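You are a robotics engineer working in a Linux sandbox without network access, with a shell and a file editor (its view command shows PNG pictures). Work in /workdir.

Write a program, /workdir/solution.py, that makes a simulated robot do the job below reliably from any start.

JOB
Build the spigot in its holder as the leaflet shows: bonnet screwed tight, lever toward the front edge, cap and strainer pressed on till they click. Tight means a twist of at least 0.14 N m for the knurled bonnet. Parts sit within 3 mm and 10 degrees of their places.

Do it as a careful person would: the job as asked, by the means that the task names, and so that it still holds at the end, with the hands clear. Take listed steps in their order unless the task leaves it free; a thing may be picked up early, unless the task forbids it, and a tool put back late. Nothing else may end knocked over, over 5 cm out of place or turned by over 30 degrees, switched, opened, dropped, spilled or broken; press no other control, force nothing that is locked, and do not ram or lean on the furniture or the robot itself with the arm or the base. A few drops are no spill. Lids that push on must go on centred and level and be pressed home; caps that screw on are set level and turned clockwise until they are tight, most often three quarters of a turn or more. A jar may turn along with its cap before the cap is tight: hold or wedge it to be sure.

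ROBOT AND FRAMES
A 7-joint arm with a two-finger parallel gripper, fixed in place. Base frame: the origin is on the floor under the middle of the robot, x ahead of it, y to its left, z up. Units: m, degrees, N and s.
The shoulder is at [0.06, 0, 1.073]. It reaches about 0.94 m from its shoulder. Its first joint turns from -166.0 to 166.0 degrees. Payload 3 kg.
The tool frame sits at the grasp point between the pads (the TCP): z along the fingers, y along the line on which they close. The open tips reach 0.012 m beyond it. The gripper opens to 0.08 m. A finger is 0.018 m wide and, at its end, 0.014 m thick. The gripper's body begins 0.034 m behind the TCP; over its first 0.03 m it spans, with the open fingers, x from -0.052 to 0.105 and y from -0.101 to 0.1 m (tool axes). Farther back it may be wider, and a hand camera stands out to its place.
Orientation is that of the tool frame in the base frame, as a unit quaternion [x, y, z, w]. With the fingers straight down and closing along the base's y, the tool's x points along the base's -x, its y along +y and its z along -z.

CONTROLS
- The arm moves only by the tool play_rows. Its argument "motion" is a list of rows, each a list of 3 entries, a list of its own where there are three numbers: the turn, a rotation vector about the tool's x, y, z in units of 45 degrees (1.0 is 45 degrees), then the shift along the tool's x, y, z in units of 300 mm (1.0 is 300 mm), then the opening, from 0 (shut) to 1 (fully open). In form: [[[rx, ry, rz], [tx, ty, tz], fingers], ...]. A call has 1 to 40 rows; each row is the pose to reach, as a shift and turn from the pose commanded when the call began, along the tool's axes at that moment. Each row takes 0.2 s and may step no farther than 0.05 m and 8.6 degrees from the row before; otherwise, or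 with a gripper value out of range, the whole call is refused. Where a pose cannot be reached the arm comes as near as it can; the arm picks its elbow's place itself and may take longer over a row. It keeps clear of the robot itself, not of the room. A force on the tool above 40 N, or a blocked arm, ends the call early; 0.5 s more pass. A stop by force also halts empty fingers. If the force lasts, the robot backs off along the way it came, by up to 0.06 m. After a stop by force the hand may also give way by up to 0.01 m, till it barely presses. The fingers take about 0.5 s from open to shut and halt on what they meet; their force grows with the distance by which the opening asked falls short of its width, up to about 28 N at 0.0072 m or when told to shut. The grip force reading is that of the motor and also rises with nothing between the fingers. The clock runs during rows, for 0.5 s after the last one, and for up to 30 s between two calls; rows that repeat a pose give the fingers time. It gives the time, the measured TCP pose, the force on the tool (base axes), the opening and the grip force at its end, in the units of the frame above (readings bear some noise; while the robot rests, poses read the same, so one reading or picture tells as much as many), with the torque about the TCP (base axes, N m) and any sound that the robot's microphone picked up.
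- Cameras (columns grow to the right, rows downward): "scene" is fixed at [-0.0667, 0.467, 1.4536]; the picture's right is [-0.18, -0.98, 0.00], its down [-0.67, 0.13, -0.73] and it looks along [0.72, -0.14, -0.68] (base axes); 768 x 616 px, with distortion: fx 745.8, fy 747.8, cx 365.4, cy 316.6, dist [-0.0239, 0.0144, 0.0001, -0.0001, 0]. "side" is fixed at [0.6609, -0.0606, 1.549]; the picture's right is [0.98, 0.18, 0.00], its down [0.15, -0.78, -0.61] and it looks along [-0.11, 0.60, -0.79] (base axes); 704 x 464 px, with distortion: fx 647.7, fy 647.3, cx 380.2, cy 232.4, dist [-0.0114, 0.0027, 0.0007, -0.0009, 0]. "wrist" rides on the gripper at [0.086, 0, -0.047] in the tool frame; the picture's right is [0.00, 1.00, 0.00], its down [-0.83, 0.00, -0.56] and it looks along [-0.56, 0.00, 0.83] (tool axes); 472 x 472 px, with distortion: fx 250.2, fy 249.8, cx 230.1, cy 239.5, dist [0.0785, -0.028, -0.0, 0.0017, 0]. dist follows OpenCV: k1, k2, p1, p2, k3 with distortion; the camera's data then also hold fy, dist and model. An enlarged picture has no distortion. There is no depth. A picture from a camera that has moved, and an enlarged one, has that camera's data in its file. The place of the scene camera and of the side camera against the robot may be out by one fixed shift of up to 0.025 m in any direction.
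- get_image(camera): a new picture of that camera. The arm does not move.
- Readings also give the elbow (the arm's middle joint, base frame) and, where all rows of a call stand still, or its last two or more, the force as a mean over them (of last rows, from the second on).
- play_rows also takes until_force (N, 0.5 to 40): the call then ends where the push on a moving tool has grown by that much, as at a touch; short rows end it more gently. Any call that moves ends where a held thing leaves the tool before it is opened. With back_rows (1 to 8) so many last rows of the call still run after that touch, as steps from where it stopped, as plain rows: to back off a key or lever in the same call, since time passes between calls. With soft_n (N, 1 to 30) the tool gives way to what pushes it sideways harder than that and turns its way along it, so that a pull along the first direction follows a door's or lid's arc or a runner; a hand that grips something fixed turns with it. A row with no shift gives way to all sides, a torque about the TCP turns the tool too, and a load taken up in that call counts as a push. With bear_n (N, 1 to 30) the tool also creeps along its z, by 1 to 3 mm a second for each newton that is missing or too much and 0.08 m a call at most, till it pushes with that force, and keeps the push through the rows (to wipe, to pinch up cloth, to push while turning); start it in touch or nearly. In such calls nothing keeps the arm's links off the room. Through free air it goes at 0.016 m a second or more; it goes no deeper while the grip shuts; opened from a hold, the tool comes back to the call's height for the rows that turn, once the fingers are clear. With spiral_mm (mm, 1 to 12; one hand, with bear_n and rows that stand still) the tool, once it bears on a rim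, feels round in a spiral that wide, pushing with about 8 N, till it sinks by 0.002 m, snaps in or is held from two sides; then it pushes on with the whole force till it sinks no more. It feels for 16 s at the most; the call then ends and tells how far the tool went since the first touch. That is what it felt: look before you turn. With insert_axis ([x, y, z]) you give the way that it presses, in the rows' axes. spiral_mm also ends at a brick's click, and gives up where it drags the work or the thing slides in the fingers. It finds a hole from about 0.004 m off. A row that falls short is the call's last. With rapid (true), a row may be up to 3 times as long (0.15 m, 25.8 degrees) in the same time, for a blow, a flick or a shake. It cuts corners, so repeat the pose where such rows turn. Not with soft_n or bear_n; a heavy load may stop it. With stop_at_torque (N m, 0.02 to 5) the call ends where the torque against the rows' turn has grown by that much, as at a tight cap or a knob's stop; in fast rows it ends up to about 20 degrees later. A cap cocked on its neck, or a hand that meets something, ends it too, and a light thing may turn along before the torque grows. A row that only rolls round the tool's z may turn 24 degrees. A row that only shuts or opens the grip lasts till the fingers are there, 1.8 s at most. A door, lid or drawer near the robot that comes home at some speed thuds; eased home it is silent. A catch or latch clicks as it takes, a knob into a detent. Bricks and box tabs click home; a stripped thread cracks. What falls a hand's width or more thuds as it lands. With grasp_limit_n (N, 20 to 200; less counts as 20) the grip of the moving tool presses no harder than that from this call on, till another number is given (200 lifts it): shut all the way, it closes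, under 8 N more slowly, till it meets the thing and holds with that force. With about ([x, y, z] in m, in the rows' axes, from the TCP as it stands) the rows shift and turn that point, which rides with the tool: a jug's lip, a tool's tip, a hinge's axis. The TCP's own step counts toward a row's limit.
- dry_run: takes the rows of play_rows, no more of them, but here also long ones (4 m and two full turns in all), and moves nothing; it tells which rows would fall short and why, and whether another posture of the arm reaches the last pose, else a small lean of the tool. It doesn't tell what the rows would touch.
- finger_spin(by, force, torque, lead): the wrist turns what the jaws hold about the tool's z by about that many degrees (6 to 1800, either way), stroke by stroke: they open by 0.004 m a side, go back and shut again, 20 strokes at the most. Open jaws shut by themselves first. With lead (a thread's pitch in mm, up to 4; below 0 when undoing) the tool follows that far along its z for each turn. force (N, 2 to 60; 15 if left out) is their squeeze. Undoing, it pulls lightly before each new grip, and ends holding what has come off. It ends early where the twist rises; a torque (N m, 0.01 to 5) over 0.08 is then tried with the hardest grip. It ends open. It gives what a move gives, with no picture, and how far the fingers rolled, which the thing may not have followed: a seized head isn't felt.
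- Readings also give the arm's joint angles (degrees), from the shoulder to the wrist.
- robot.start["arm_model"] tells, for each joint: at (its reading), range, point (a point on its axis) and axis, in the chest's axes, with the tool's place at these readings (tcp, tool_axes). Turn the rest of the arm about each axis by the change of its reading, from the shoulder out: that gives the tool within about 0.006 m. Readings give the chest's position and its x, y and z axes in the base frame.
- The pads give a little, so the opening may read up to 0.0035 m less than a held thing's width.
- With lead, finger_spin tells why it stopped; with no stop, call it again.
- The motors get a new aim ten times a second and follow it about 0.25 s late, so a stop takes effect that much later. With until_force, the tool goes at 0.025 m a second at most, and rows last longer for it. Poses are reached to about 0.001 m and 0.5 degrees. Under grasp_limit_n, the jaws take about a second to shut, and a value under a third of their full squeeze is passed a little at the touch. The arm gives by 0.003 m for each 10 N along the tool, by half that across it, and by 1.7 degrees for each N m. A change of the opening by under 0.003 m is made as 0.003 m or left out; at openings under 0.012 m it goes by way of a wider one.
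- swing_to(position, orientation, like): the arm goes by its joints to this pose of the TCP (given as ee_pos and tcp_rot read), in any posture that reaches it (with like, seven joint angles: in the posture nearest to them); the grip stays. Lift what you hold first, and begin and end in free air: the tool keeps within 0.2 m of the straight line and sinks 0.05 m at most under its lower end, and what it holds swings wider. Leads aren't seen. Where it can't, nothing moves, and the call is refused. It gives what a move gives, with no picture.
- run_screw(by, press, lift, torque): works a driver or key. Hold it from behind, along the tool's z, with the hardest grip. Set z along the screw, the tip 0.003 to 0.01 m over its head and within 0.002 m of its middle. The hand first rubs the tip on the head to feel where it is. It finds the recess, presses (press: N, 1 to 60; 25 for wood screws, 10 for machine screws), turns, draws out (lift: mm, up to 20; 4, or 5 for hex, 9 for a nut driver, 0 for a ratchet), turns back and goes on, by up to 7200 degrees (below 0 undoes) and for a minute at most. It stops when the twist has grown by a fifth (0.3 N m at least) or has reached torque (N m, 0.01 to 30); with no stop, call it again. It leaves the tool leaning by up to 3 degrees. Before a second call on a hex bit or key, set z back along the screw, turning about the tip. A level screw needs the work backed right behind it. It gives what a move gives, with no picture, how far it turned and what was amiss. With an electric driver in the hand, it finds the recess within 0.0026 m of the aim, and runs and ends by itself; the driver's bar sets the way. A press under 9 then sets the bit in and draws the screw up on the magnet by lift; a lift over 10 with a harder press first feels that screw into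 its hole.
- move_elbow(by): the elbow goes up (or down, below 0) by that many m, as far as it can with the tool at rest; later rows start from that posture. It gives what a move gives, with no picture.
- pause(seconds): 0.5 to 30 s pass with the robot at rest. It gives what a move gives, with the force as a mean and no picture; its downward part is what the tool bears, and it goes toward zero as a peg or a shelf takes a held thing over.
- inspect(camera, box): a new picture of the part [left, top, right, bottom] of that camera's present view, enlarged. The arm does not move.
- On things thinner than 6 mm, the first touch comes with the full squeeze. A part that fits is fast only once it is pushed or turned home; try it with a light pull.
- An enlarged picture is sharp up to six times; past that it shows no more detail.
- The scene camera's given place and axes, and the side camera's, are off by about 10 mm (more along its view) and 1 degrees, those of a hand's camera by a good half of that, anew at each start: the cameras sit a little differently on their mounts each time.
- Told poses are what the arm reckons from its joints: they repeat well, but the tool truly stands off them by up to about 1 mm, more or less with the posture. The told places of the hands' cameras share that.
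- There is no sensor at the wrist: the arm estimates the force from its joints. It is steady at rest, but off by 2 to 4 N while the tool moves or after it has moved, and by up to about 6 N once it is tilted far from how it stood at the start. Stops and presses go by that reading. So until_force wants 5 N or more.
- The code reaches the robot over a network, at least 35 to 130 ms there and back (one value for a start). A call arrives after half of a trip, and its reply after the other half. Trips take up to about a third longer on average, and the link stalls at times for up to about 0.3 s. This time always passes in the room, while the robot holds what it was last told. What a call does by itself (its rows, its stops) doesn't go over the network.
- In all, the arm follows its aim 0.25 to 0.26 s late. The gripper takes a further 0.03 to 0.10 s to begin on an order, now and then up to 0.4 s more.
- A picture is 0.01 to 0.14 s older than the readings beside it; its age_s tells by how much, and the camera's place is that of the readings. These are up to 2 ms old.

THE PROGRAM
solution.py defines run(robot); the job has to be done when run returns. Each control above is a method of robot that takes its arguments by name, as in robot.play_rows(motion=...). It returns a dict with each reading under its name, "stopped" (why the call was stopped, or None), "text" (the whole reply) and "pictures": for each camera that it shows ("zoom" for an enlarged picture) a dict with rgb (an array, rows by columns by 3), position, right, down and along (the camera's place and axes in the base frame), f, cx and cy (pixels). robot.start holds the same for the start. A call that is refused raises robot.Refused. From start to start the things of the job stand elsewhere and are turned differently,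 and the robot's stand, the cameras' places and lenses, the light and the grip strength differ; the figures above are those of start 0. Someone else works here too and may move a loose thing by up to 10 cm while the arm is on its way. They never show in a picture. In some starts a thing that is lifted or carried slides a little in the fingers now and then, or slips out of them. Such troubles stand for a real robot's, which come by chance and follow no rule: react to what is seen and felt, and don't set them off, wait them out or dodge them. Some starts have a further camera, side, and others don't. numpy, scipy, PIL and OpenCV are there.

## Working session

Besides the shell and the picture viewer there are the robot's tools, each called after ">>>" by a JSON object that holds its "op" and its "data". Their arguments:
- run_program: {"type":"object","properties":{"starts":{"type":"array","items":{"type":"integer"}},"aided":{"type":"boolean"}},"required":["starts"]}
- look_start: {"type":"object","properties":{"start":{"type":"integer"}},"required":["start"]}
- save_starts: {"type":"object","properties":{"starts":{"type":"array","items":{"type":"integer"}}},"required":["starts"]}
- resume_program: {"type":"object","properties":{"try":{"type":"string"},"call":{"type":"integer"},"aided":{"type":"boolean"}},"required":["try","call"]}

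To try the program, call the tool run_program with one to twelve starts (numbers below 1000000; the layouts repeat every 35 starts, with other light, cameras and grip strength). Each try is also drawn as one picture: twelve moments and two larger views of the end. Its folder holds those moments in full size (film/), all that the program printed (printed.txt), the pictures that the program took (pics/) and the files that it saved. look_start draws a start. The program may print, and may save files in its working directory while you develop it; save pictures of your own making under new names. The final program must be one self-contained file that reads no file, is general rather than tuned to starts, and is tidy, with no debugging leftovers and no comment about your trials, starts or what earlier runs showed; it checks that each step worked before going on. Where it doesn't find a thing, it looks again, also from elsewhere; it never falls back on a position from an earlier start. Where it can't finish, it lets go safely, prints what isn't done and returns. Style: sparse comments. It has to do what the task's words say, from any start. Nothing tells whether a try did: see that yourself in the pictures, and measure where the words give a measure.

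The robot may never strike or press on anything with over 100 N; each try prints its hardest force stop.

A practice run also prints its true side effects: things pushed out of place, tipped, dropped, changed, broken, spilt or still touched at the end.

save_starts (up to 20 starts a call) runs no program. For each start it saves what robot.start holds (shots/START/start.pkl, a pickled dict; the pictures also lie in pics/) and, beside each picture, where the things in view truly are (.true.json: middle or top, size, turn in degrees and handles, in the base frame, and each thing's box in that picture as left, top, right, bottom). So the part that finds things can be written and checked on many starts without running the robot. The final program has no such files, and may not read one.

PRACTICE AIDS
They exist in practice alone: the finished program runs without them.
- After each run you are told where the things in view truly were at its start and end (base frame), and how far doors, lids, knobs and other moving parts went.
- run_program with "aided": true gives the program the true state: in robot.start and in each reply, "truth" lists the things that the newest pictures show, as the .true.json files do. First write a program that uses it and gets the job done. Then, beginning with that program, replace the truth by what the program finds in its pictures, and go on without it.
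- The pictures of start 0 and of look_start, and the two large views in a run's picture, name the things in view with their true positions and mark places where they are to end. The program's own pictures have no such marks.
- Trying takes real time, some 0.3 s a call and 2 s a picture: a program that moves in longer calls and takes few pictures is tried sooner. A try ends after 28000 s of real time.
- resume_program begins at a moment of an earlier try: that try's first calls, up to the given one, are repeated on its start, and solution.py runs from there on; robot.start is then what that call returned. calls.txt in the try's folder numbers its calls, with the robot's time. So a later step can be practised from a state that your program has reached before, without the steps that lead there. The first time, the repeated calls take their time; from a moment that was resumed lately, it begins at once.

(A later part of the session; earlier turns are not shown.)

```bash
cd /workdir && cat src/i_bench.py
```

```text
# ---------------------------------------------------------------- looking about

class Unfinished(Exception):
    """The job can't go on."""


    """A step went wrong and is worth another try."""


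FOUND = 0.45    # the share of a thing's edges that a picture must show
COLOURS = dict(seal=(1.5, 1.1), cap=(0.1, -0.3), gasket=(-0.45, -0.25), grey=(0.15, 0.07), wood=(1.3, 0.6))


class Bench:
    """Looks the bench over and keeps track of what is where."""

    def __init__(self, robot):
        self.arm = Arm(robot)
        self.room = Room(self.arm.joints)
        self.poses = self.room.poses
        self.built, self.doubts, self.fallen, self.last_seen = [], [], set(), {}
        self.holding, self.held = None, None

    def aimed(self, point, distance, roll, tilt):
        """The tool pose whose camera looks at a point from a distance, with the last joint near roll."""
        T = turn(Z, heading(point - self.arm.joints.shoulder) - roll) @ DOWN @ turn(Y, tilt)
        camera = T @ MOUNT
        return shift(*(point - distance * camera[:3, 2] - camera[:3, 3])) @ T

    def go(self, goal):
        """Travels to a pose. False if there is no clear way or the arm doesn't get there."""
        arm = self.arm
        load = apply(self.held, skin_of(self.holding)) if self.holding else None
        way = self.room.route(arm.aim, goal, max(arm.opening, arm.asked), load)
        if way is None: note("   no route", arm.aim, goal)
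        if way is None or arm.follow(way):
            return False
        return near(arm.tool, goal, 4, 2)

    def overlook(self, point, tilts=(34, 42, 50, 58, 66), rolls=(-160, -130)):
        """A wide picture of the bench round a point, from above all that stands there; None if out of reach."""
        arm = self.arm
        goals = [self.aimed(point, 405 / np.cos(np.radians(tilt - 34)), roll, tilt) for tilt in tilts for roll in rolls]
        for goal, slack in zip(goals, arm.joints.solve(goals)[0]):
            if slack > 12:
                arm.asked = 80
                if not ("leaflet" in self.poses and self.go(goal)):
                    rise = shift(z=max(TABLE + 310 - arm.aim[2, 3], 0)) @ arm.aim
                    arm.follow(arm.joints.path(arm.aim, rise, 40))
                    arm.follow(arm.joints.path(arm.aim, goal, 40))
                return arm.look(point, 2000)
        return None

    def others(self, name):
        things = [(shape_of(other), T) for other, T in self.poses.items() if other != name]
        if self.holding not in (None, name):
            things.append((SHAPES[self.holding], self.arm.tool @ self.held))
        return things

    def sight(self, name, T, size=None):
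        """A close picture of a thing, which knows what may hide parts of it."""
        shape = shape_of(name)
        middle = apply(T, shape.middle)
        view = self.arm.look(middle, size or min(2 * shape.radius + 14, 190))
        view.screens = [(finger_shape(self.arm.opening), view.tool, 0.3)]
        view.screens += [(other, P, -0.1) for other, P in self.others(name)
                         if norm(apply(P, other.middle) - middle) < other.radius + shape.radius + 40]
        note("   sight", name, view, [(shape, T)])
        return view

    def likeness(self, name, T, view, least=0.1):
        """How much of a part's near side has the part's colour in a view; 0 if less than the share least is in sight."""
        shape, points = SHAPES[name], apply(T, skin_of(name))
        facing = shape.distance(apply(inv(T), points - unit(view.eye - points))) < -0.4
        near = points[facing & ~hidden(points, view.eye, [(shape, T, -0.3)])]
        seen = near[view.inside(view.project(near)) & ~hidden(near, view.eye, view.screens)]
        tint = np.transpose([sample(channel, view.project(seen)) for channel in tints(view)[:2]]) - self.bench[:2]
        colours = np.array(list(COLOURS))[norm(tint[:, None] - list(COLOURS.values()), axis=2).argmin(1)]
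        return np.mean(colours == (name if name in COLOURS else "grey")) if len(seen) > least * len(near) else 0

    def credible(self, name, T, score, view, least=0.1):
        """Glossy parts mirror other colours, so the better the edges fit, the less is asked of the colour."""
        return score > 0.36 and self.likeness(name, T, view, least) > np.clip(1.1 - score, 0.3, 0.6)

    def vantage_points(self):
        """Where the holder seems to be in the fixed cameras' pictures, and then all round the robot."""
        shoulder = self.arm.joints.shoulder
        for camera, picture in self.arm.robot.start["pictures"].items():
            if camera != "wrist":
                yield from holder_spots(View(picture, told_pose(picture)), shoulder)[:2]
        for bearing in (0, 45, 90, -45, -90):
            yield apply(turn(Z, bearing), 600 * X) + (shoulder[0], shoulder[1], TABLE)

    def find_holder(self):
        for point in self.vantage_points():
            overview = self.overlook(point, (58, 66))
            for spot in holder_spots(overview, self.arm.joints.shoulder)[:2] if overview else ():
                view = self.sight("holder", shift(*spot), 190)
                guesses = [shift(*spot) @ turn(Z, yaw) for yaw in range(0, 180, 10)]
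                T, score = search(SHAPES["holder"], guesses, [view], (30, 30, 0), 3, (30, 30, 10, 1, 1, 20))
                note("holder", T, score)
                if score > 0.55:
                    self.poses["holder"] = arrow_first(view, T)
                    self.sightings, self.pads, self.leaflet_score = [(view, self.poses["holder"])], [], 0.3
                    self.learn_camera()
                    overview.pose = self.arm.camera(overview.tool)
                    self.bench = bench_tints(overview, self.poses["holder"])
                    note("bench", self.bench * 10)
                    return self.note_leaflet(overview)
        raise Unfinished("the holder was not found")

    def learn_camera(self):
        """Works out how the wrist camera sits on its mount from the open fingers and the views of the holder so far."""
        arm = self.arm
        if not self.pads:
            views = [arm.look(apply(arm.tool, (5, y, -4)), 52) for y in (-50, 50)]
            T, score = search(SHAPES["pads"], [arm.tool], views, (15, 15, 15), 1.5, (10, 10, 10, 1, 1, 1))
            self.pads = [(view, T) for view in views] * bool(score > 0.6)
        arm.eye_error, self.poses["holder"], misfit = calibrate(self.sightings, self.pads, self.poses["holder"])
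        self.room.level = self.poses["holder"][2, 3]
        note("calibration", len(self.sightings), len(self.pads), arm.eye_error, self.poses["holder"], misfit)
        return misfit

    def circle(self, point, count):
        """Takes the camera round a point, and yields at so many places."""
        for roll, tilt, distance in (-150, 5, 190), (-60, 5, 180), (40, 5, 190), (-100, 10, 220), (0, 10, 230), (-150, 25, 200), (-20, 34, 260):
            goal, self.arm.asked = self.aimed(point, distance, roll, tilt), 80
            if count and self.room.gap([goal], 80) > 15 and self.go(goal):
                count -= 1
                yield

    def circle_holder(self):
        """Close views of the holder from several sides make that exact."""
        for _ in self.circle(apply(self.poses["holder"], SHAPES["holder"].middle), 6):
            view = self.sight("holder", self.poses["holder"], 135)
            T, score = search(SHAPES["holder"], [self.poses["holder"]], [view], (6, 6, 4), 2, (10, 10, 10, 2, 2, 2), keep=2)
            if score > FOUND:
                self.sightings.append((view, T))
                if self.learn_camera() < 2.5 and len(self.sightings) > 3:
                    return
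        raise Unfinished("the wrist camera could not be matched to the holder")

    def note_leaflet(self, overview):
        T, score = find_leaflet(overview, self.poses["holder"])
        if score > self.leaflet_score:
            self.poses["leaflet"], self.leaflet_score = T, score

    def note_bottles(self, overview):
        for place in find_bottles(overview, self.poses["holder"]):
            known = [name for name, T in self.poses.items() if "bottle" in name and norm(T[:3, 3] - place) < 30]
            self.poses[known[0] if known else f"bottle {place.round()}"] = shift(*place)

    def find_rest(self, overview):
        """The rest, and whichever of its parts are still wanted and lie on it."""
        shape, centre = SHAPES["rest"], overview.on_level(overview.centre, self.room.level)
        slack, before = (10, 10, 0.3, 0, 0, 10), self.poses.get("rest")
        T = before
        if T is None or refine(shape, T, [overview], slack, (3, 1.5))[1] < FOUND:
            T = search(shape, [shift(*centre) @ turn(Z, a) for a in range(0, 180, 6)], [overview], (300, 300, 0), 5, slack)[0]
        view = self.sight("rest", T)
        view.screens = view.screens[:1]
        T, score = search(shape, [T], [view], (6, 6, 0), 2, slack)
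        note("rest", T, score)
        if score < 0.55 or norm(T[:3, 3] - self.poses["holder"][:3, 3]) > 330:
            return
        redness = tints(view)[1]
        self.poses["rest"] = T = max((T, T @ turn(Z, 180)), key=lambda P: P[:3, 0] @ before[:3, 0] if before is not None else
                                     sample(redness, view.project(apply(P, 9.5 * RING + (0, 56, 17.2)))).mean())
        for name, places in ON_REST.items():
            if name not in self.built and (name not in self.poses or before is None or abs(T - before).max() > 3):
                view = self.sight(name, T @ places[0], 85)
                P, score = search(SHAPES[name], [T @ P for P in places], [view], (15, 15, 0), 1.5, (5, 5, 0.7, 3, 3, 3))
                note(name, "on rest", inv(T) @ P, score, view, [(SHAPES[name], P)])
                if score > FOUND and self.credible(name, P, score, view, 0.4):
                    self.poses[name] = P

    def fits(self, view, spot, names, extent):
        """For each way in which one of the named parts can lie, its best fit round a spot: (score, name, pose)."""
        foot = shift(spot[0], spot[1], self.room.level)
        for name in names:
            shape = SHAPES[name]
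            for T in RESTING[name][:None if name in self.fallen else 1]:
                T = shift(*-apply(T, shape.middle) * (1, 1, 0)) @ T
                upright = abs(T[2, 2]) > 0.9
                yaws = range(0, (PARTS[name].period or 1) if upright else 360, 10)
                T, score = search(shape, [foot @ turn(Z, a) @ T for a in yaws], [view], (extent, extent, 0), 2, (10, 10, 0.7, 1, 1, 15))
                if score > 0.3 and upright and PARTS[name].period:
                    T, score = swivel(shape, T, [view], PARTS[name].period)
                if self.credible(name, T, score, view, 0.5) and self.room.clearance(apply(T, skin_of(name)), ignore=("bench",)) > -3:
                    yield score, name, T

    def identify(self, spot, names):
        """Takes a close picture of a spot, and a second of what shows there, and notes which of the named parts it is."""
        for extent in (36, 16):
            view = self.sight("body", shift(spot[0], spot[1], self.room.level - 10), 150)
            score, name, T = max(self.fits(view, spot, names, extent), key=lambda fit: fit[0], default=(0, None, None))
            note("spot", inv(self.poses["holder"]) @ shift(*spot), name, score, view, [(SHAPES[name], T)] if name else [])
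            if not name:
                return
            spot = apply(T, SHAPES[name].middle)
            if score > 0.72:
                break
        if score > FOUND:
            self.poses[name] = T

    def examine(self, name, spot):
        """Looks round a spot from several sides for a part that may lie anyhow and on anything. True if it is there."""
        shape, centre = SHAPES[name], np.r_[spot[:2], self.room.level]
        views = [self.sight(name, shift(*centre + 20 * Z - shape.middle), 170) for _ in self.circle(centre + 20 * Z, 3)]
        screens, best, least = [view.screens for view in views], None, FOUND
        for view in views:
            view.screens = view.screens[:1]
        offsets = grid((36, 36, 60), 3) + 60 * Z
        room = np.min([offsets[:, 2]] + [other.distance(apply(inv(T), centre + offsets)) for other, T in self.others(name)], 0)
        guesses = [shift(*centre) @ R @ shift(*-shape.middle) for R in attitudes(name)]
        heights = [centre[2] - apply(T, shape.corners)[:, 2].min() for T in guesses]
        found = candidates(shape, [(T, offsets[(room > h / 2 - 1) & (room < h + 12)]) for T, h in zip(guesses, heights)], views, 3, 24)
        for view, hiding in zip(views, screens):
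            view.screens = hiding
        found = [refine(shape, T, views, (5, 5, 5, 12, 12, 12), (3.2, 1.6))[0] for T in found]
        for T in sorted(found, key=lambda T: -support(shape, T, views, reach=1))[:5]:
            T = swivel(shape, T, views, PARTS[name].period)[0]
            T = refine(shape, T, views, (3, 3, 3, 6, 6, 6), (1.6, 0.8))[0]
            singles = [(*refine(shape, T, [view], (0.6, 0.6, 0.6, 1, 1, 1), (0.8, 0.4, 0.25)), view) for view in views]
            score = np.mean(sorted(score * self.credible(name, P, score, view) for P, score, view in singles)[-2:])
            note('      try', T, np.array([10 * s[1] for s in singles]), np.array([10 * self.likeness(name, s[0], s[2]) for s in singles]), self.room.clearance(apply(T, skin_of(name)), ignore=(name,)))
            if score > least and self.room.clearance(apply(T, skin_of(name)), ignore=(name,)) > -3:
                best, least = T, score
        note("examined", name, inv(self.poses["holder"]) @ shift(*centre), best, least, *([views[0], [(shape, best)]] if best is not None else []))
        if best is not None:
            self.poses[name] = best
        return best is not None

    def survey(self, near=None):
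        """Looks the bench over till every part is found: first round near, if that is given, or else on both sides."""
        points = apply(self.poses["holder"], [(140, -50, 0), (-200, -10, 0), (0, -140, 0), (0, 90, 0), (220, 40, 0)])
        stations = [(point, (-160, -130)) for point in points] + [(point, (-20, -60)) for point in points[:3]]
        if near is not None:
            stations.insert(0, (np.r_[near[:2], self.room.level], (-160, -130)))
        for k, (point, rolls) in enumerate(stations):
            overview, tried = self.overlook(point, rolls=rolls), []
            if not overview:
                continue
            self.note_leaflet(overview)
            self.note_bottles(overview)
            if any(name not in self.poses for name in ON_REST):
                self.find_rest(overview)
            while (missing := [name for name in PARTS if name not in self.poses]) and len(tried) < 9 + k:
                known = self.others(None) + [(finger_shape(80), overview.tool)]
                spots = [spot for spot in part_spots(overview, self.poses["holder"], known, 0.012 if k == 0 else 0.004)
                         if all(norm(spot - other) > 22 for other in tried)]
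                if not spots:
                    break
                tried.append(spots[0])
                self.identify(spots[0], missing)
            if not missing and (near is not None or k > 0):
                return
            if k > 1:
                self.fallen.update(missing)
        note("survey failed", missing)
```

```bash
cd /workdir && cat src/j_job.py
```

```text
# ---------------------------------------------------------------- taking and leaving parts

class Hands(Bench):

    def __init__(self, robot):
        super().__init__(robot)
        self.planner, self.width, self.squashed = Planner(self.room), 0.0, False

    def confirm(self, name, extent):
        """Looks closely at a part where it is thought to lie; it is forgotten if it isn't there."""
        shape, T = SHAPES[name], self.poses[name]
        view = self.sight(name, T, 2 * shape.radius + 2 * extent + 6)
        wobble = 0.2 if abs(T[2, 2]) > 0.999 else 3
        slack = 5, 5, 0.5, wobble, wobble, 6
        stayed, moved = refine(shape, T, [view], slack), search(shape, [T], [view], (extent, extent, 0), 1.5, slack, keep=6)
        note("   stayed", stayed[1], (inv(T) @ stayed[0])[:3, 3], "moved", moved[1], (inv(T) @ moved[0])[:3, 3])
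        T = max((stayed[0], stayed[1] + 0.04), moved, key=lambda fit: fit[1] * self.likeness(name, fit[0], view))[0]
        T, score = swivel(shape, T, [view], PARTS[name].period)
        note(name, "lies", T, score, "change", inv(self.poses[name]) @ T, view, [(shape, T)])
        self.poses[name] = T
        if not self.credible(name, T, score, view):
            self.last_seen[name] = self.poses.pop(name)[:3, 3]
            raise Again(f"the {name} is not where it was")

    def in_hand(self):
        """Measures how the part sits in the fingers."""
        arm, name = self.arm, self.holding
        if arm.opening < 0.5 * self.width or arm.reply["grasp_force"] < 1:
            self.lose()
        view = self.sight(name, arm.tool @ self.held, 2 * SHAPES[name].radius + 20)
        prior, axes = view.tool @ self.held, view.tool[:3, :3]
        if self.squashed:
            # The picture can't tell both a ring's width and its distance.
            starts, play = [(ring_shape(name, arm.opening + more), prior) for more in (0, 0.5, 1, 1.5, 2)], 0.02
        else:
            starts, play = [(SHAPES[name], shift(*axes @ step) @ prior) for step in (0 * X, 3 * X, -3 * X, 3 * Z, -3 * Z)], 2
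        fits = [(*refine(shape, T, [view], (play, 0.3, 2, 1, 4, 1.5), (2.5, 1.5, 0.8, 0.4, 0.25), prior, axes), shape) for shape, T in starts]
        T, score, shape = max(fits, key=lambda fit: fit[1])
        if score < FOUND:
            slid = [view.tool @ turn(Y, a) @ self.held for a in range(-30, 31, 6)]
            T, score = max((T, score), search(shape, slid, [view], (10, 10, 10), 2, (3, 3, 3, 4, 4, 4)), key=lambda fit: fit[1])
        note("in hand", inv(view.tool) @ T, score, "change", (inv(view.tool) @ T - self.held)[:3, 3], rotvec(inv(view.tool) @ T @ inv(self.held)), "open", arm.opening, arm.reply["grasp_force"], view, [(shape, T)])
        if score > 0.3:
            self.held = inv(view.tool) @ T

    def lose(self):
        name, self.holding = self.holding, None
        self.fallen.add(name)
        self.last_seen[name] = self.arm.tool[:3, 3]
        raise Again(f"the {name} has left the fingers")

    def grasp(self, name, choose):
        """Shuts the fingers on a part by the hold that choose(its pose) gives. False if that gives none."""
        arm = self.arm
        for attempt in range(5):
            hold = choose(self.poses[name])
            if hold is None:
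                return False
            self.poses[name], self.width, tool = hold.lying, hold.width, hold.lying @ hold.grasp
            note(name, "plan lean %.0f roll %.0f" % (between(-Z, tool[:3, 2]), arm.joints.roll(tool)), "G", hold.grasp, hold.width)
            if attempt and near(arm.tool, tool @ BACK, 12, 16):
                break
            arm.asked = self.width + PLAY
            if not self.go(tool @ BACK):
                raise Again(f"the way to the {name} is not clear")
            self.confirm(name, 8)
        arm.asked = self.width + PLAY
        arm.move(tool @ BACK)
        try:
            if arm.move(tool @ shift(z=-12), 8, until_force=8):
                raise Again(f"the fingers met something above the {name}")
            self.confirm(name, 3)
            if arm.move(shift(*(self.poses[name] - hold.lying)[:3, 3]) @ tool, 4, until_force=8):
                raise Again(f"the fingers met something beside the {name}")
            arm.grip(self.width - 3 if hold.across and name == "gasket" else 0)
            if arm.opening > self.width + 0.7:
                arm.grip(self.width + PLAY)
                raise Again(f"the fingers caught more than the {name}")
        except Again:
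            self.planner.failures.append(tool)
            arm.move(tool @ BACK)
            raise
        self.holding, self.held = name, inv(arm.tool) @ self.poses.pop(name)
        self.squashed = name in RINGS and hold.across
        if self.squashed:
            self.held = self.held @ turn(Z, heading(self.held[1, :3]) - 90)
        return True

    def lift(self):
        self.arm.move(shift(z=25) @ self.arm.aim, 8)
        self.in_hand()

    def let_go(self):
        arm = self.arm
        arm.ease()
        self.poses[self.holding], self.holding = arm.tool @ self.held, None
        arm.grip(self.width + PLAY)
        arm.move(arm.aim @ BACK, 12)

    def set_down(self):
        """Leaves the held part on a free spot of the bench."""
        arm, name = self.arm, self.holding
        for _ in range(4):
            way, before = self.planner.leave(name, self.held, self.width), self.held
            if way is None:
                break
            T, height = way
            note(name, "set down at", inv(self.poses["holder"]) @ T, height)
            arrived = self.go(shift(z=20) @ T @ inv(self.held))
            self.in_hand()
            if arrived and abs(self.held - before).max() < 1:
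                arm.move(shift(z=height - 0.3) @ T @ inv(self.held), 3, loaded=True, until_force=6)
                self.let_go()
                self.poses[name] = shift(z=-height) @ self.poses[name]
                return
        raise Unfinished(f"there is no room to set the {name} down")

    def move_aside(self, name):
        if self.grasp(name, lambda T: self.planner.plan_aside(name, T, self.arm.tool)):
            self.lift()
            self.set_down()
            return True
        return False


# ---------------------------------------------------------------- the job

class Job(Hands):

    def seat(self, name):
        return self.poses[PARTS[name].base] @ PARTS[name].seat

    def remeasure(self, names, slack, followers, size):
        """Fits things on the holder afresh, as one piece; their followers are taken to have moved with them."""
        T, shape = self.poses[names[0]], Shape()
        for name in names:
            shape.add(SHAPES[name], inv(T) @ self.poses[name])
        shape.finished(SHAPES[names[0]].middle)
        view = self.sight(names[0], T, size)
        view.screens = [screen for screen in view.screens if all(screen[0] is not SHAPES[name] for name in names)]
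        guesses = [T @ turn(Z, a) for a in np.unique(np.arange(-3, 4) * slack[5])]
        moved = search(shape, guesses, [view], 2.5 * np.array(slack)[[0, 0, 2]], 0.7, (slack[0], slack[0], *slack[2:]))[0]
        stayed, moved = (refine(shape, P, [view], slack, (0.8, 0.4, 0.25), T, T[:3, :3]) for P in (T, moved))
        P, score = moved if moved[1] > stayed[1] + 0.03 else stayed
        note("   again", names[0], inv(T) @ P, score, view, [(shape, P)])
        if score > 0.35:
            for other in {*names, *followers}:
                self.poses[other] = P @ inv(T) @ self.poses[other]

    def check_base(self, name):
        self.remeasure(["holder"], (0.6, 0.6, 0.6, 0, 0, 0), self.built, 125)
        if self.built:
            stack = [other for other in ("body", "bonnet") if other in self.built and other != name or other == "body"]
            self.remeasure(stack, (1.6, 0.5, 0.05, 0, 0, 1.5), self.built, 120)
        if PARTS[name].base == "core" and "cap" not in self.built:
            self.remeasure(["core"], (0.4, 0.4, 0.05, 0.3, 0.3, 2), (), 75)

    def shank_error(self):
        """The shift from where the shank's tip is thought to be to where it is seen."""
        shape, T = SHAPES["shank"], self.poses["body"]
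        view = self.sight("body", T @ shift(*shape.middle - SHAPES["body"].middle), 45)
        P = search(shape, [T], [view], (1.5, 1.5, 1.5), 0.5, (0.5, 0.5, 0.5, 0, 0, 0))[0]
        P, score = refine(shape, P, [view], (0.5, 0.7, 0.5, 0, 0, 0), (0.4, 0.25), T, T[:3, :3])
        note("   shank", (inv(T) @ P)[:3, 3], score, view, [(shape, P)])
        return shift(*(P - T)[:3, 3] * (score > FOUND))

    def insert(self):
        """Brings the held part to its base and in, and lets it go there."""
        arm, name = self.arm, self.holding
        part = PARTS[name]
        for attempt in range(5):
            way = self.planner.deliver(name, self.seat(name), self.held, self.width)
            if way is None:
                break
            relative, drop, error = inv(self.poses[part.base]) @ way[0], way[1], np.eye(4)

            def tool_at(short):
                return error @ self.poses[part.base] @ relative @ shift(z=short) @ inv(self.held)

            note(name, "deliver lean %.0f roll %.0f drop %.1f" % (between(-Z, tool_at(0)[:3, 2]), arm.joints.roll(tool_at(0)), drop))
            hover, before = tool_at(part.mouth + HOVER), self.held
            perch = tool_at(part.mouth + 16) @ shift(y=-22 if attempt % 2 else 22)
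            roomy = self.room.gap(arm.joints.path(hover, perch, 8), self.width, apply(self.held, skin_of(name))) > 3
            arrived = self.go(perch if roomy else hover)
            self.in_hand()
            if not arrived or abs(self.held - before).max() > 2:
                continue
            self.check_base(name)
            arm.move(tool_at(part.mouth + HOVER))
            self.in_hand()
            if name in ON_SHANK:
                error = self.shank_error()
            arm.settle(tool_at(part.mouth + 3))
            arm.clicked = False
            arm.move(tool_at(drop - 0.5), 2.5, loaded=True, until_force=part.force)
            self.in_hand()
            off = inv(error @ self.poses[part.base] @ relative) @ arm.tool @ self.held
            note(name, "inserted", off, arm.force, arm.clicked)
            if off[2, 3] < part.caught:
                return self.let_go()
            arm.move(tool_at(part.mouth + HOVER), 5)
            self.in_hand()
        self.set_down()
        raise Again(f"the {name} would not go in")

    def shortfall(self, name):
        """How far a part on the holder is from its seat, as seen from here; None if it isn't to be seen there."""
        self.check_base(name)
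        part, shape, seat = PARTS[name], SHAPES[name], self.seat(name)
        seat = seat @ turn(Z, heading((inv(seat) @ self.poses.get(name, seat))[:3, 0]))
        view = self.sight(name, seat @ shift(z=part.caught / 2), 2 * shape.radius + part.caught + 14)
        loose = dict(seal=20, gasket=10).get(name, 0)
        guesses = [seat @ shift(z=z) @ turn(cocked) for z in np.arange(1, part.caught + 4, 3) for cocked in grid((loose, loose, 0), 10)]
        T = search(shape, guesses, [view], (1.5, 1.5, 1.5), 0.5, np.repeat([0.5, 2 + loose / 3], 3), keep=6)[0]
        prior = frame(T[:3, :3], apply(seat, (0, 0, (inv(seat) @ T)[2, 3])))
        play = 0.7 if loose or name == "body" else 0.3
        slack = play, play, 3, 2, 2, 4 if part.period else 0
        T, score = refine(shape, T, [view], slack, (0.4, 0.25), prior, seat[:3, :3])
        note(name, "on base", inv(self.seat(name)) @ T, score, view, [(shape, T)])
        if score < FOUND or between(view.eye - seat[:3, 3], seat[:3, 2]) < 18 or not self.credible(name, T, score, view):
            return None
        self.poses[name] = T
        if name not in self.built:
            self.built.append(name)
        return (inv(seat) @ T)[2, 3]

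    def measure(self, name):
        """The same, from other sides too if need be."""
        short = self.shortfall(name)
        for _ in self.circle(apply(self.seat(name), SHAPES[name].middle), 3) if short is None else ():
            if (short := self.shortfall(name)) is not None:
                break
        if short is None:
            self.built = [other for other in self.built if other != name]
            self.poses.pop(name, None)
            self.fallen.add(name)
            raise Again(f"the {name} is not on its base")
        return short

    def press(self, name, press, short, force):
        """Pushes a part toward its seat with the fingertips. Returns how far from the press's end they stopped."""
        arm, base = self.arm, PARTS[name].base
        end = self.planner.pressing(name, press, self.seat(name), short)
        if end is None:
            raise Unfinished(f"there is no room to press the {name} home")
        note(name, "press lean %.0f roll %.0f" % (between(-Z, end[:3, 2]), arm.joints.roll(end)))
        relative, way, arm.asked = inv(self.poses[base]) @ end, -self.seat(name)[:3, 2], press.opening
        before = shift(*-(short - press.leaves + 4) * way)
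        if not self.go(before @ end @ BACK):
            return short
        self.check_base(name)
        end, off = self.poses[base] @ relative, (self.poses[name] - self.seat(name))[:3, 3]
        off = np.clip(off - way * (off @ way), -1.3, 1.3) * (name == "seal")
        arm.move(shift(*off) @ before @ end, 10, until_force=8)
        arm.push(end, way, force, 0.5 if press.aside else 4, name in CLICKING, off)
        felt = (end - arm.tool)[:3, 3] @ way
        arm.move(before @ end, 8)
        arm.move(before @ end @ BACK, 15)
        return felt

    def press_home(self, name, short):
        for press in PRESSES[name]:
            for harder in (0, 5, 10, 10):
                if self.arm.clicked and short < 2 if name in CLICKING else short < press.leaves + 0.7:
                    break
                felt, short = self.press(name, press, short, press.force + harder), self.measure(name)
                note(name, "felt", felt, "seen", short)
                if short < press.leaves + 2:
                    short = min(short, press.leaves + max(felt, 0))
        note("   truth", truths(self.arm, name, "body"))
        if name in CLICKING and not self.arm.clicked:
            self.doubts.append(f"the {name} was not heard to click")
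        seat = self.seat(name)
        self.poses[name] = seat @ turn(Z, heading((inv(seat) @ self.poses[name])[:3, 0])) @ shift(z=max(short, 0))
        return short

    def screw(self, short):
        """Turns the bonnet down till it is tight."""
        arm = self.arm
        for _ in range(5):
            tools = [self.seat("bonnet") @ shift(z=short) @ touch(PARTS["bonnet"].floor, a, 0) for a in range(0, 360, 10)]
            tool, before = tools[int(np.argmin(self.planner.costs(tools)))], self.poses["body"]
            arm.asked = PARTS["bonnet"].grips[0].width + PLAY
            if not self.go(tool @ BACK):
                continue
            self.check_base("bonnet")
            stuck = arm.move(shift(*(self.poses["body"] - before)[:3, 3]) @ tool, 8, until_force=8)
            tight = not stuck and any(arm.spin(720, 0.27, 2) for _ in range(3))
            arm.move(arm.aim @ BACK, 12)
            short = self.measure("bonnet")
            if tight and short < 1:
                centring = shift(*(self.poses["bonnet"] - self.seat("bonnet"))[:2, 3])
                self.poses.update({name: centring @ self.poses[name] for name in self.built})
                self.poses["bonnet"] = self.seat("bonnet")
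                return short
        raise Unfinished("the bonnet is not tight")

    def read_core(self):
        """The bonnet may have dragged the core round."""
        guesses = [self.seat("core") @ turn(Z, a) for a in range(0, 180, 6)]
        for _ in chain([None], self.circle(apply(guesses[0], 50 * Z), 4)):
            view = self.sight("core", guesses[0] @ shift(z=20), 45)
            T = search(SHAPES["core"], guesses, [view], (2, 2, 1.5), 0.5, (0.6, 0.6, 0.5, 0.3, 0.3, 3), keep=8)[0]
            T, score = swivel(SHAPES["core"], T, [view], 180)
            note("core after bonnet", inv(self.poses["holder"]) @ T, score, view, [(SHAPES["core"], T)])
            if score > 0.58:
                self.poses["core"] = T
                self.poses["core"] = self.seat("core") @ turn(Z, wrap(self.yaw("core"), 180) - self.yaw("liner"))
                return
        raise Unfinished("the core's flats can't be made out")

    def yaw(self, name):
        return heading((inv(self.poses["holder"]) @ self.poses[name])[:3, 0])

    def point_lever(self):
        """Turns the lever toward the front edge; it has some play on the core, so it first goes a little farther."""
        for _ in range(3):
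            yaw = self.yaw("lever")
            note("lever yaw", yaw, "core", self.yaw("core"), truths(self.arm, "bonnet", "core", "lever", "seal"))
            if abs(yaw) < 4 or not self.grasp("lever", lambda T: self.planner.plan_shift("lever", T, T @ turn(Z, -yaw), self.arm.tool)):
                return
            start, past = self.arm.tool @ self.held, -yaw - 5 * np.sign(yaw)
            pivot = shift(*start[:3, 3])
            angles = [*np.linspace(0, past, int(abs(past) / 4) + 2), past, -yaw, -yaw]
            self.arm.follow([pivot @ turn(Z, a) @ inv(pivot) @ start @ inv(self.held) for a in angles], loaded=True)
            note("   turned", self.arm.force, np.array(self.arm.reply["moment"]) * 100)
            self.let_go()
            self.poses["core"] = self.poses["core"] @ turn(Z, -self.yaw("core"))
            self.measure("lever")

    def centre_body(self):
        """The pushes along the shank leave the body at one end of its play in the holder; the strainer draws it back."""
        for _ in range(3):
            self.check_base("strainer")
            change = self.seat("body") @ inv(self.poses["body"])
            note("body off", inv(self.seat("body")) @ self.poses["body"])
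            if abs(apply(change, [self.poses[name][:3, 3] for name in PARTS]) - [self.poses[name][:3, 3] for name in PARTS]).max() < 1.2:
                return
            if not self.grasp("strainer", lambda T: self.planner.plan_shift("strainer", T, change @ T, self.arm.tool)):
                return
            goal = self.seat("body") @ PARTS["strainer"].seat
            goal = goal @ turn(Z, heading((inv(goal) @ self.arm.tool @ self.held)[:3, 0]))
            self.arm.move(shift(*(goal - self.arm.tool @ self.held)[:3, 3] * (1, 1, 0)) @ self.arm.aim, 1, until_force=8)
            self.let_go()
            for name in self.built:
                self.poses[name] = self.poses[name] if name == "strainer" else change @ self.poses[name]

    def locate(self, name):
        """Finds a part that has gone astray, on its base or on the bench."""
        if name in self.fallen and norm((self.last_seen.get(name, 0) - self.seat(name)[:3, 3])[:2]) < 60:
            for _ in self.circle(apply(self.seat(name), SHAPES[name].middle), 2):
                if self.shortfall(name) is not None:
                    return
        self.survey(self.last_seen.get(name))
        if name not in self.poses:
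            raise Unfinished(f"the {name} was not found")

    def fit(self, name):
        """One step of the leaflet."""
        if name not in self.poses:
            self.locate(name)
        if name not in self.built:
            if not self.grasp(name, lambda T: self.planner.plan(name, T, self.seat(name), self.arm.tool)):
                if not self.move_aside(name):
                    raise Unfinished(f"the {name} can't be reached")
                raise Again(f"the {name} had to be set down first")
            self.lift()
            self.insert()
        short = self.measure(name)
        if name in PRESSES:
            short = self.press_home(name, short)
        elif name == "bonnet":
            short = self.screw(short)
            self.read_core()
        elif name == "lever":
            self.point_lever()
        if short > 2:
            raise Unfinished(f"the {name} did not go home")

    def persist(self, step, *arguments):
        for _ in range(8):
            try:
                return step(*arguments)
            except Again as trouble:
                note("AGAIN", trouble)
                reason = str(trouble)
        raise Unfinished(reason)

    def make_room(self, name):
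        if name not in self.poses:
            self.locate(name)
        self.move_aside(name)

    def prepare(self):
        self.find_holder()
        self.survey()
        self.circle_holder()
        for name in list(hemmed_in(self.room, self.arm.tool)):
            note("hemmed in", name)
            self.persist(self.make_room, name)
        note("DONE", "prepare")

    def build(self):
        for name in PARTS:
            if name not in self.built:
                self.persist(self.fit, name)
                note("DONE", name)
        self.persist(self.centre_body)

    def withdraw(self):
        arm = self.arm
        if self.holding:
            with suppress(Again, Unfinished):
                self.set_down()
        self.go(shift(z=max(self.room.level + 220 - arm.aim[2, 3], 0)) @ arm.aim)
```

```bash
cd /workdir && cat dev/hook.py dev/run_dev.py dev/run_d1.py dev/t35.py dev/lib.py dev/sum.sh dev/n.sh dev/ed.py
```

```text
# ---- development hooks
import pickle as _pk, time as _time, os as _os, traceback as _tb
_LOG, _OV, _CALLS, _JOB = [], [], [0], []
_T0 = _time.time()
_NOTES = open('notes.txt', 'w')
def _fmt(a):
    if isinstance(a, np.ndarray) and a.shape == (4, 4):
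        r = rotvec(a)
        if np.linalg.norm(r) < 12: return "[%.2f %.2f %.2f | %.1f %.1f %.1f]" % (*a[:3, 3], *r)
        return "[%.1f %.1f %.1f | z %.3f %.3f %.3f yaw %.1f]" % (*a[:3, 3], *a[:3, 2], heading(a[:3, 0]))
    if isinstance(a, np.ndarray): return str(a.round(1).tolist())
    if isinstance(a, float): return "%.2f" % a
    return str(a)
def note(*a):
    a = list(a)
    if len(a) > 1 and isinstance(a[-2], View):
        items, view = a.pop(), a.pop(); pts = []
        if a[0].strip() == 'sight': return
        for shape, T in items:
            p, t = visible(shape, T, view)
            if len(p): pts.append((view.project(apply(T, p)), np.isfinite(gaps(view, T, p, t, max(0.2 * view.scale(apply(T, shape.middle)), 1.2))[1])))
        _LOG[view.index]['marks'] = pts; a.append('#%d' % view.index)
    print("c%d" % _CALLS[0], *[_fmt(x) for x in a], file=_NOTES, flush=True)
    if str(a[0]) == 'DONE' and _JOB: _state(_JOB[0], a[1])
def truths(arm, *names):
    return [(t['name'].split()[1], t['centre'], t['yaw'], t['tilt']) for t in arm.reply.get('truth') or [] if t['name'].split()[1] in names]
def _state(job, tag):
    _pk.dump(dict(call=_CALLS[0], poses=job.poses, built=job.built, fallen=job.fallen, he=job.arm.eye_error, level=job.room.level, asked=job.arm.asked, bias=job.arm.bias, bench=job.bench, start=job.arm.robot.start), open(f'state_{tag}.pkl', 'wb'))
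_picture = Arm.picture
def _logged(self, camera, box):
    v = _picture(self, camera, box); v.index = len(_LOG)
    _LOG.append(dict(png=cv2.imencode('.png', v.rgb)[1], f=v.f, centre=v.centre, pose=v.pose, tool=getattr(v, 'tool', None), opening=self.opening,
                     truth=self.reply.get('truth'), joints=self.reply['joint angles'], t=self.reply['time_s'], call=_CALLS[0],
                     poses=dict(_JOB[0].poses) if _JOB else None, held=(_JOB[0].holding, _JOB[0].held) if _JOB else None))
    return v
Arm.picture = _logged
_init = Bench.__init__
def _remember(self, robot):
    _JOB.append(self); _init(self, Counted(robot))
Bench.__init__ = _remember
def _save(**more):
    _pk.dump(dict(views=_LOG, **more), open('log.pkl', 'wb'))
class Counted:
    def __init__(self, robot): self._robot, self.start, self.Refused = robot, robot.start, robot.Refused
    def __getattr__(self, name):
        f = getattr(self._robot, name)
        def call(**kw):
            r = f(**kw); _CALLS[0] += 1
            if r.get('heard'): note('   heard', r['heard'], 'in', name)
            return r
        return call
class Resumed:
    def __init__(self, robot, old):
        self._robot = robot
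        self.start = {**old, **robot.start, 'pictures': old['pictures'], 'arm_model': old['arm_model']}
    def __getattr__(self, name): return getattr(self._robot, name)
def restored(robot, path):
    d = _pk.load(open(path, 'rb')); job = Job(Resumed(robot, d['start'])); _CALLS[0] = d['call']
    job.poses.update(d['poses']); job.built, job.fallen, job.arm.eye_error, job.room.level, job.arm.asked = d['built'], d['fallen'], d['he'], d['level'], d['asked']
    job.leaflet_score, job.bench = 0.9, d.get('bench', np.array([-0.2, -0.1, 5]))
    job.arm.bias = d['bias']; job.arm.read(robot.start); job.arm.aim = job.arm.tool
    return job


def run(robot):
    job = Job(robot)
    try:
        job.prepare()
        job.build()
        print('OK', job.doubts)
    except Exception as e:
        note('FAILED', _tb.format_exc()); print('FAILED', repr(e))
    try:
        job.withdraw()
    finally:
        note('END', 'cpu %.0f real %.0f' % (_time.process_time(), _time.time() - _T0))
        _save(he=job.arm.eye_error, poses=job.poses, start=robot.start)


def let_fall(job, way, k):
    arm = job.arm
    k = min(k, len(way) - 1)
    way = (way + way[-1:] * 3)[:k + 3]
    rows = arm.rows(way)
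    for r in rows[k:]: r[2] = min(1.0, (job.width + 14) / 80)
    arm.asked = job.width + 14
    arm.read(arm.robot.play_rows(motion=rows)); arm.aim = arm.tool
    arm.play([arm.aim] * 4)


def run(robot):
    job = Job(robot); arm = job.arm
    rng = np.random.default_rng(int(abs(robot.start['pictures']['wrist']['f']) * 1000))
    drops = []
    try:
        job.find_holder(); job.survey(); job.circle_holder()
        for name in ['seal', 'gasket', 'strainer', 'cap', 'lever', 'bonnet', 'core', 'liner', 'body']:
            try:
                if name not in job.poses: continue
                origin = job.poses[name]
                if not job.grasp(name, lambda T: job.planner.plan_aside(name, T, arm.tool)): continue
                job.lift()
                goal = frame(arm.tool[:3, :3], apply(job.poses['holder'], (0, 0, 135)))
                way = job.room.route(arm.aim, goal, arm.opening, apply(job.held, skin_of(name)))
                if way is None: way = arm.joints.path(arm.aim, shift(z=80) @ arm.aim, 25)
                k = int(rng.choice([2, 3, 3, 4, 5, 6, 8]))
                let_fall(job, way, k)
                job.holding = None; at = arm.tool[:3, 3]
                ov = job.overlook(np.r_[at[:2], job.room.level])
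                t = [t for t in arm.reply['truth'] if t['name'].split()[1] == name and norm(np.array(t['centre']) * 1000 - at) < 500]
                note('dropped', name, k, 'from', origin[:3, 3], 'at', at, t and (t[0]['centre'], t[0]['yaw'], t[0]['tilt']))
                if not t: continue
                spot = np.array(t[0]['centre']) * 1000 + rng.uniform(-15, 15, 3) * (1, 1, 0); spot[2] = job.room.level + 10
                views = [arm.look(spot, 150).index for _ in job.circle(spot, 3)]
                drops.append(dict(name=name, at=at, truth=t[0], spot=spot, overview=ov.index, views=views, poses=dict(job.poses), bench=job.bench, level=job.room.level))
            except Again as e:
                note('AGAIN', e); job.holding = None
    except Exception as e:
        note('FAILED', _tb.format_exc()); print('FAILED', repr(e))
    _save(drops=drops)
exec(open('dev/lib.py').read())
SC=[0]
def note(*a):
    if a[0].strip()=='try' and os.environ.get('V'): print('    ',apply(a[1],(0,0,20)).round(1),a[1][:3,2].round(2),a[2].round(1),a[3].round(0),round(a[4],1))
    if a[0]=='examined': SC[0]=a[4]
ims=[];lab=[]
part=sys.argv[1]
for run in sys.argv[2:]:
    run,_,sel=run.partition(':')
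    L=pickle.load(open(f'runs/043_start{run}/log.pkl','rb')); D=L['views']
    def V(i):
        d=D[i]; v=View(dict(rgb=cv2.imdecode(d['png'],1),f=d['f'],cx=d['centre'][0],cy=d['centre'][1]),d['pose']); v.tool=d['tool']; return v
    for k,d in enumerate(L['drops']):
        if sel and str(k) not in sel.split(','): continue
        job=Job.__new__(Job); job.holding=None; job.built=[]; job.bench=d['bench']; job.room=Room(None); job.room.level=d['level']; job.poses=job.room.poses; job.poses.update(d['poses'])
        class A: pass
        job.arm=A(); job.arm.opening=80; vs=[V(i) for i in d['views']]; it=iter(vs); job.arm.look=lambda *a:next(it); job.circle=lambda *a:range(len(vs))
        n=d['name']; t0=time.time(); r=job.examine(n,d['spot'])
        if isinstance(r,tuple): score,T,scores,cl=r; rank=[f[0] for f in job.fits_].index(score)
        else: score,T,scores,cl,rank=SC[0]*r,job.poses.get(n,np.eye(4)),[],0,0
        c=apply(T,(SHAPES[n].corners.min(0)+SHAPES[n].corners.max(0))/2*((1,1,1) if n!='body' else (0,0,1))); t=d['truth']
        print(f'{run}.{k} {n} {score:.2f}',np.round(scores,2),'rank',rank,'clear %.1f'%cl,'err',(c-np.array(t['centre'])*1000).round(0),'tilt %.0f/%d'%(between(T[:3,2],Z),t['tilt']),'%.0fs'%(time.time()-t0),flush=True)
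        ims.append(overlay(vs[0],[(SHAPES[n],T)])); lab.append(f'{run}.{k} {n}')
cv2.imwrite(f'v/{part}.png',mont(ims,8,(240,240),lab))
import glob,os,pickle,sys,time
for _f in sorted(glob.glob('/workdir/src/*.py')): exec(compile(open(_f).read(),_f,'exec'))
from mont import mont
def told(c): return frame(np.array([c['right'],c['down'],c['along']]).T,np.array(c['position'])*1000)
def overlay(view,items,zoom=1):
    im=cv2.resize(view.rgb[:,:,::-1],None,fx=zoom,fy=zoom,interpolation=cv2.INTER_CUBIC).copy()
    for shape,T in items:
        p,t=visible(shape,T,view)
        if not len(p): continue
        px=max(0.2*view.scale(apply(T,shape.middle)),1.2)
        g=gaps(view,T,p,t,px)[1]
        for a,gg in zip(view.project(apply(T,p)),g):
            cv2.circle(im,tuple(int(round(((x+.5)*zoom-.5)*8)) for x in a),9,(0,255,0) if np.isfinite(gg) else (255,0,255),-1,cv2.LINE_AA,3)
    return im
def logged(run, i):
    d=pickle.load(open(f'/workdir/runs/{run}/log.pkl','rb'))['views'][i]
    v=View(dict(rgb=cv2.imdecode(d['png'],1),f=d['f'],cx=d['centre'][0],cy=d['centre'][1]),d['pose']); v.tool=d['tool']; v.opening=d['opening']; v.truth=d['truth']
    return v
def edge_image(view,zoom=2):
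    im=cv2.resize(view.rgb[:,:,::-1],None,fx=zoom,fy=zoom,interpolation=cv2.INTER_CUBIC).copy()
    for a in view.edge_at: cv2.circle(im,tuple(int(round(((x+.5)*zoom-.5)*8)) for x in a),5,(0,0,255),-1,cv2.LINE_AA,3)
    return im
#!/bin/bash
for d in /workdir/runs/$1_start*; do echo "== $(basename $d)"; grep -E "AGAIN|FAILED|hemmed|END|heard|body off|lever yaw|set down|no route|passed its limit|blocked" $d/notes.txt | cut -c1-${W:-110}; done
#!/bin/bash
# usage: n.sh run from to  -- compact notes between two patterns
sed -n "/${2:-.}/,/${3:-^NEVER}/p" /workdir/runs/$1/notes.txt | grep -v "again holder" | sed 's/stopped: stopped in row \([0-9]*\): the force.*as far along as the tool got/STOP row \1/; s/; chest.*//' | cut -c1-${W:-165}
def sub(path, old, new, count=1):
    path='/workdir/'+path; s=open(path).read(); assert old in s, (path, old); open(path,'w').write(s.replace(old,new,count))
def cut(path, start, end, new):
    path='/workdir/'+path; s=open(path).read(); a=s.index(start); b=s.index(end,a) if end else len(s); open(path,'w').write(s[:a]+new+s[b:])
```

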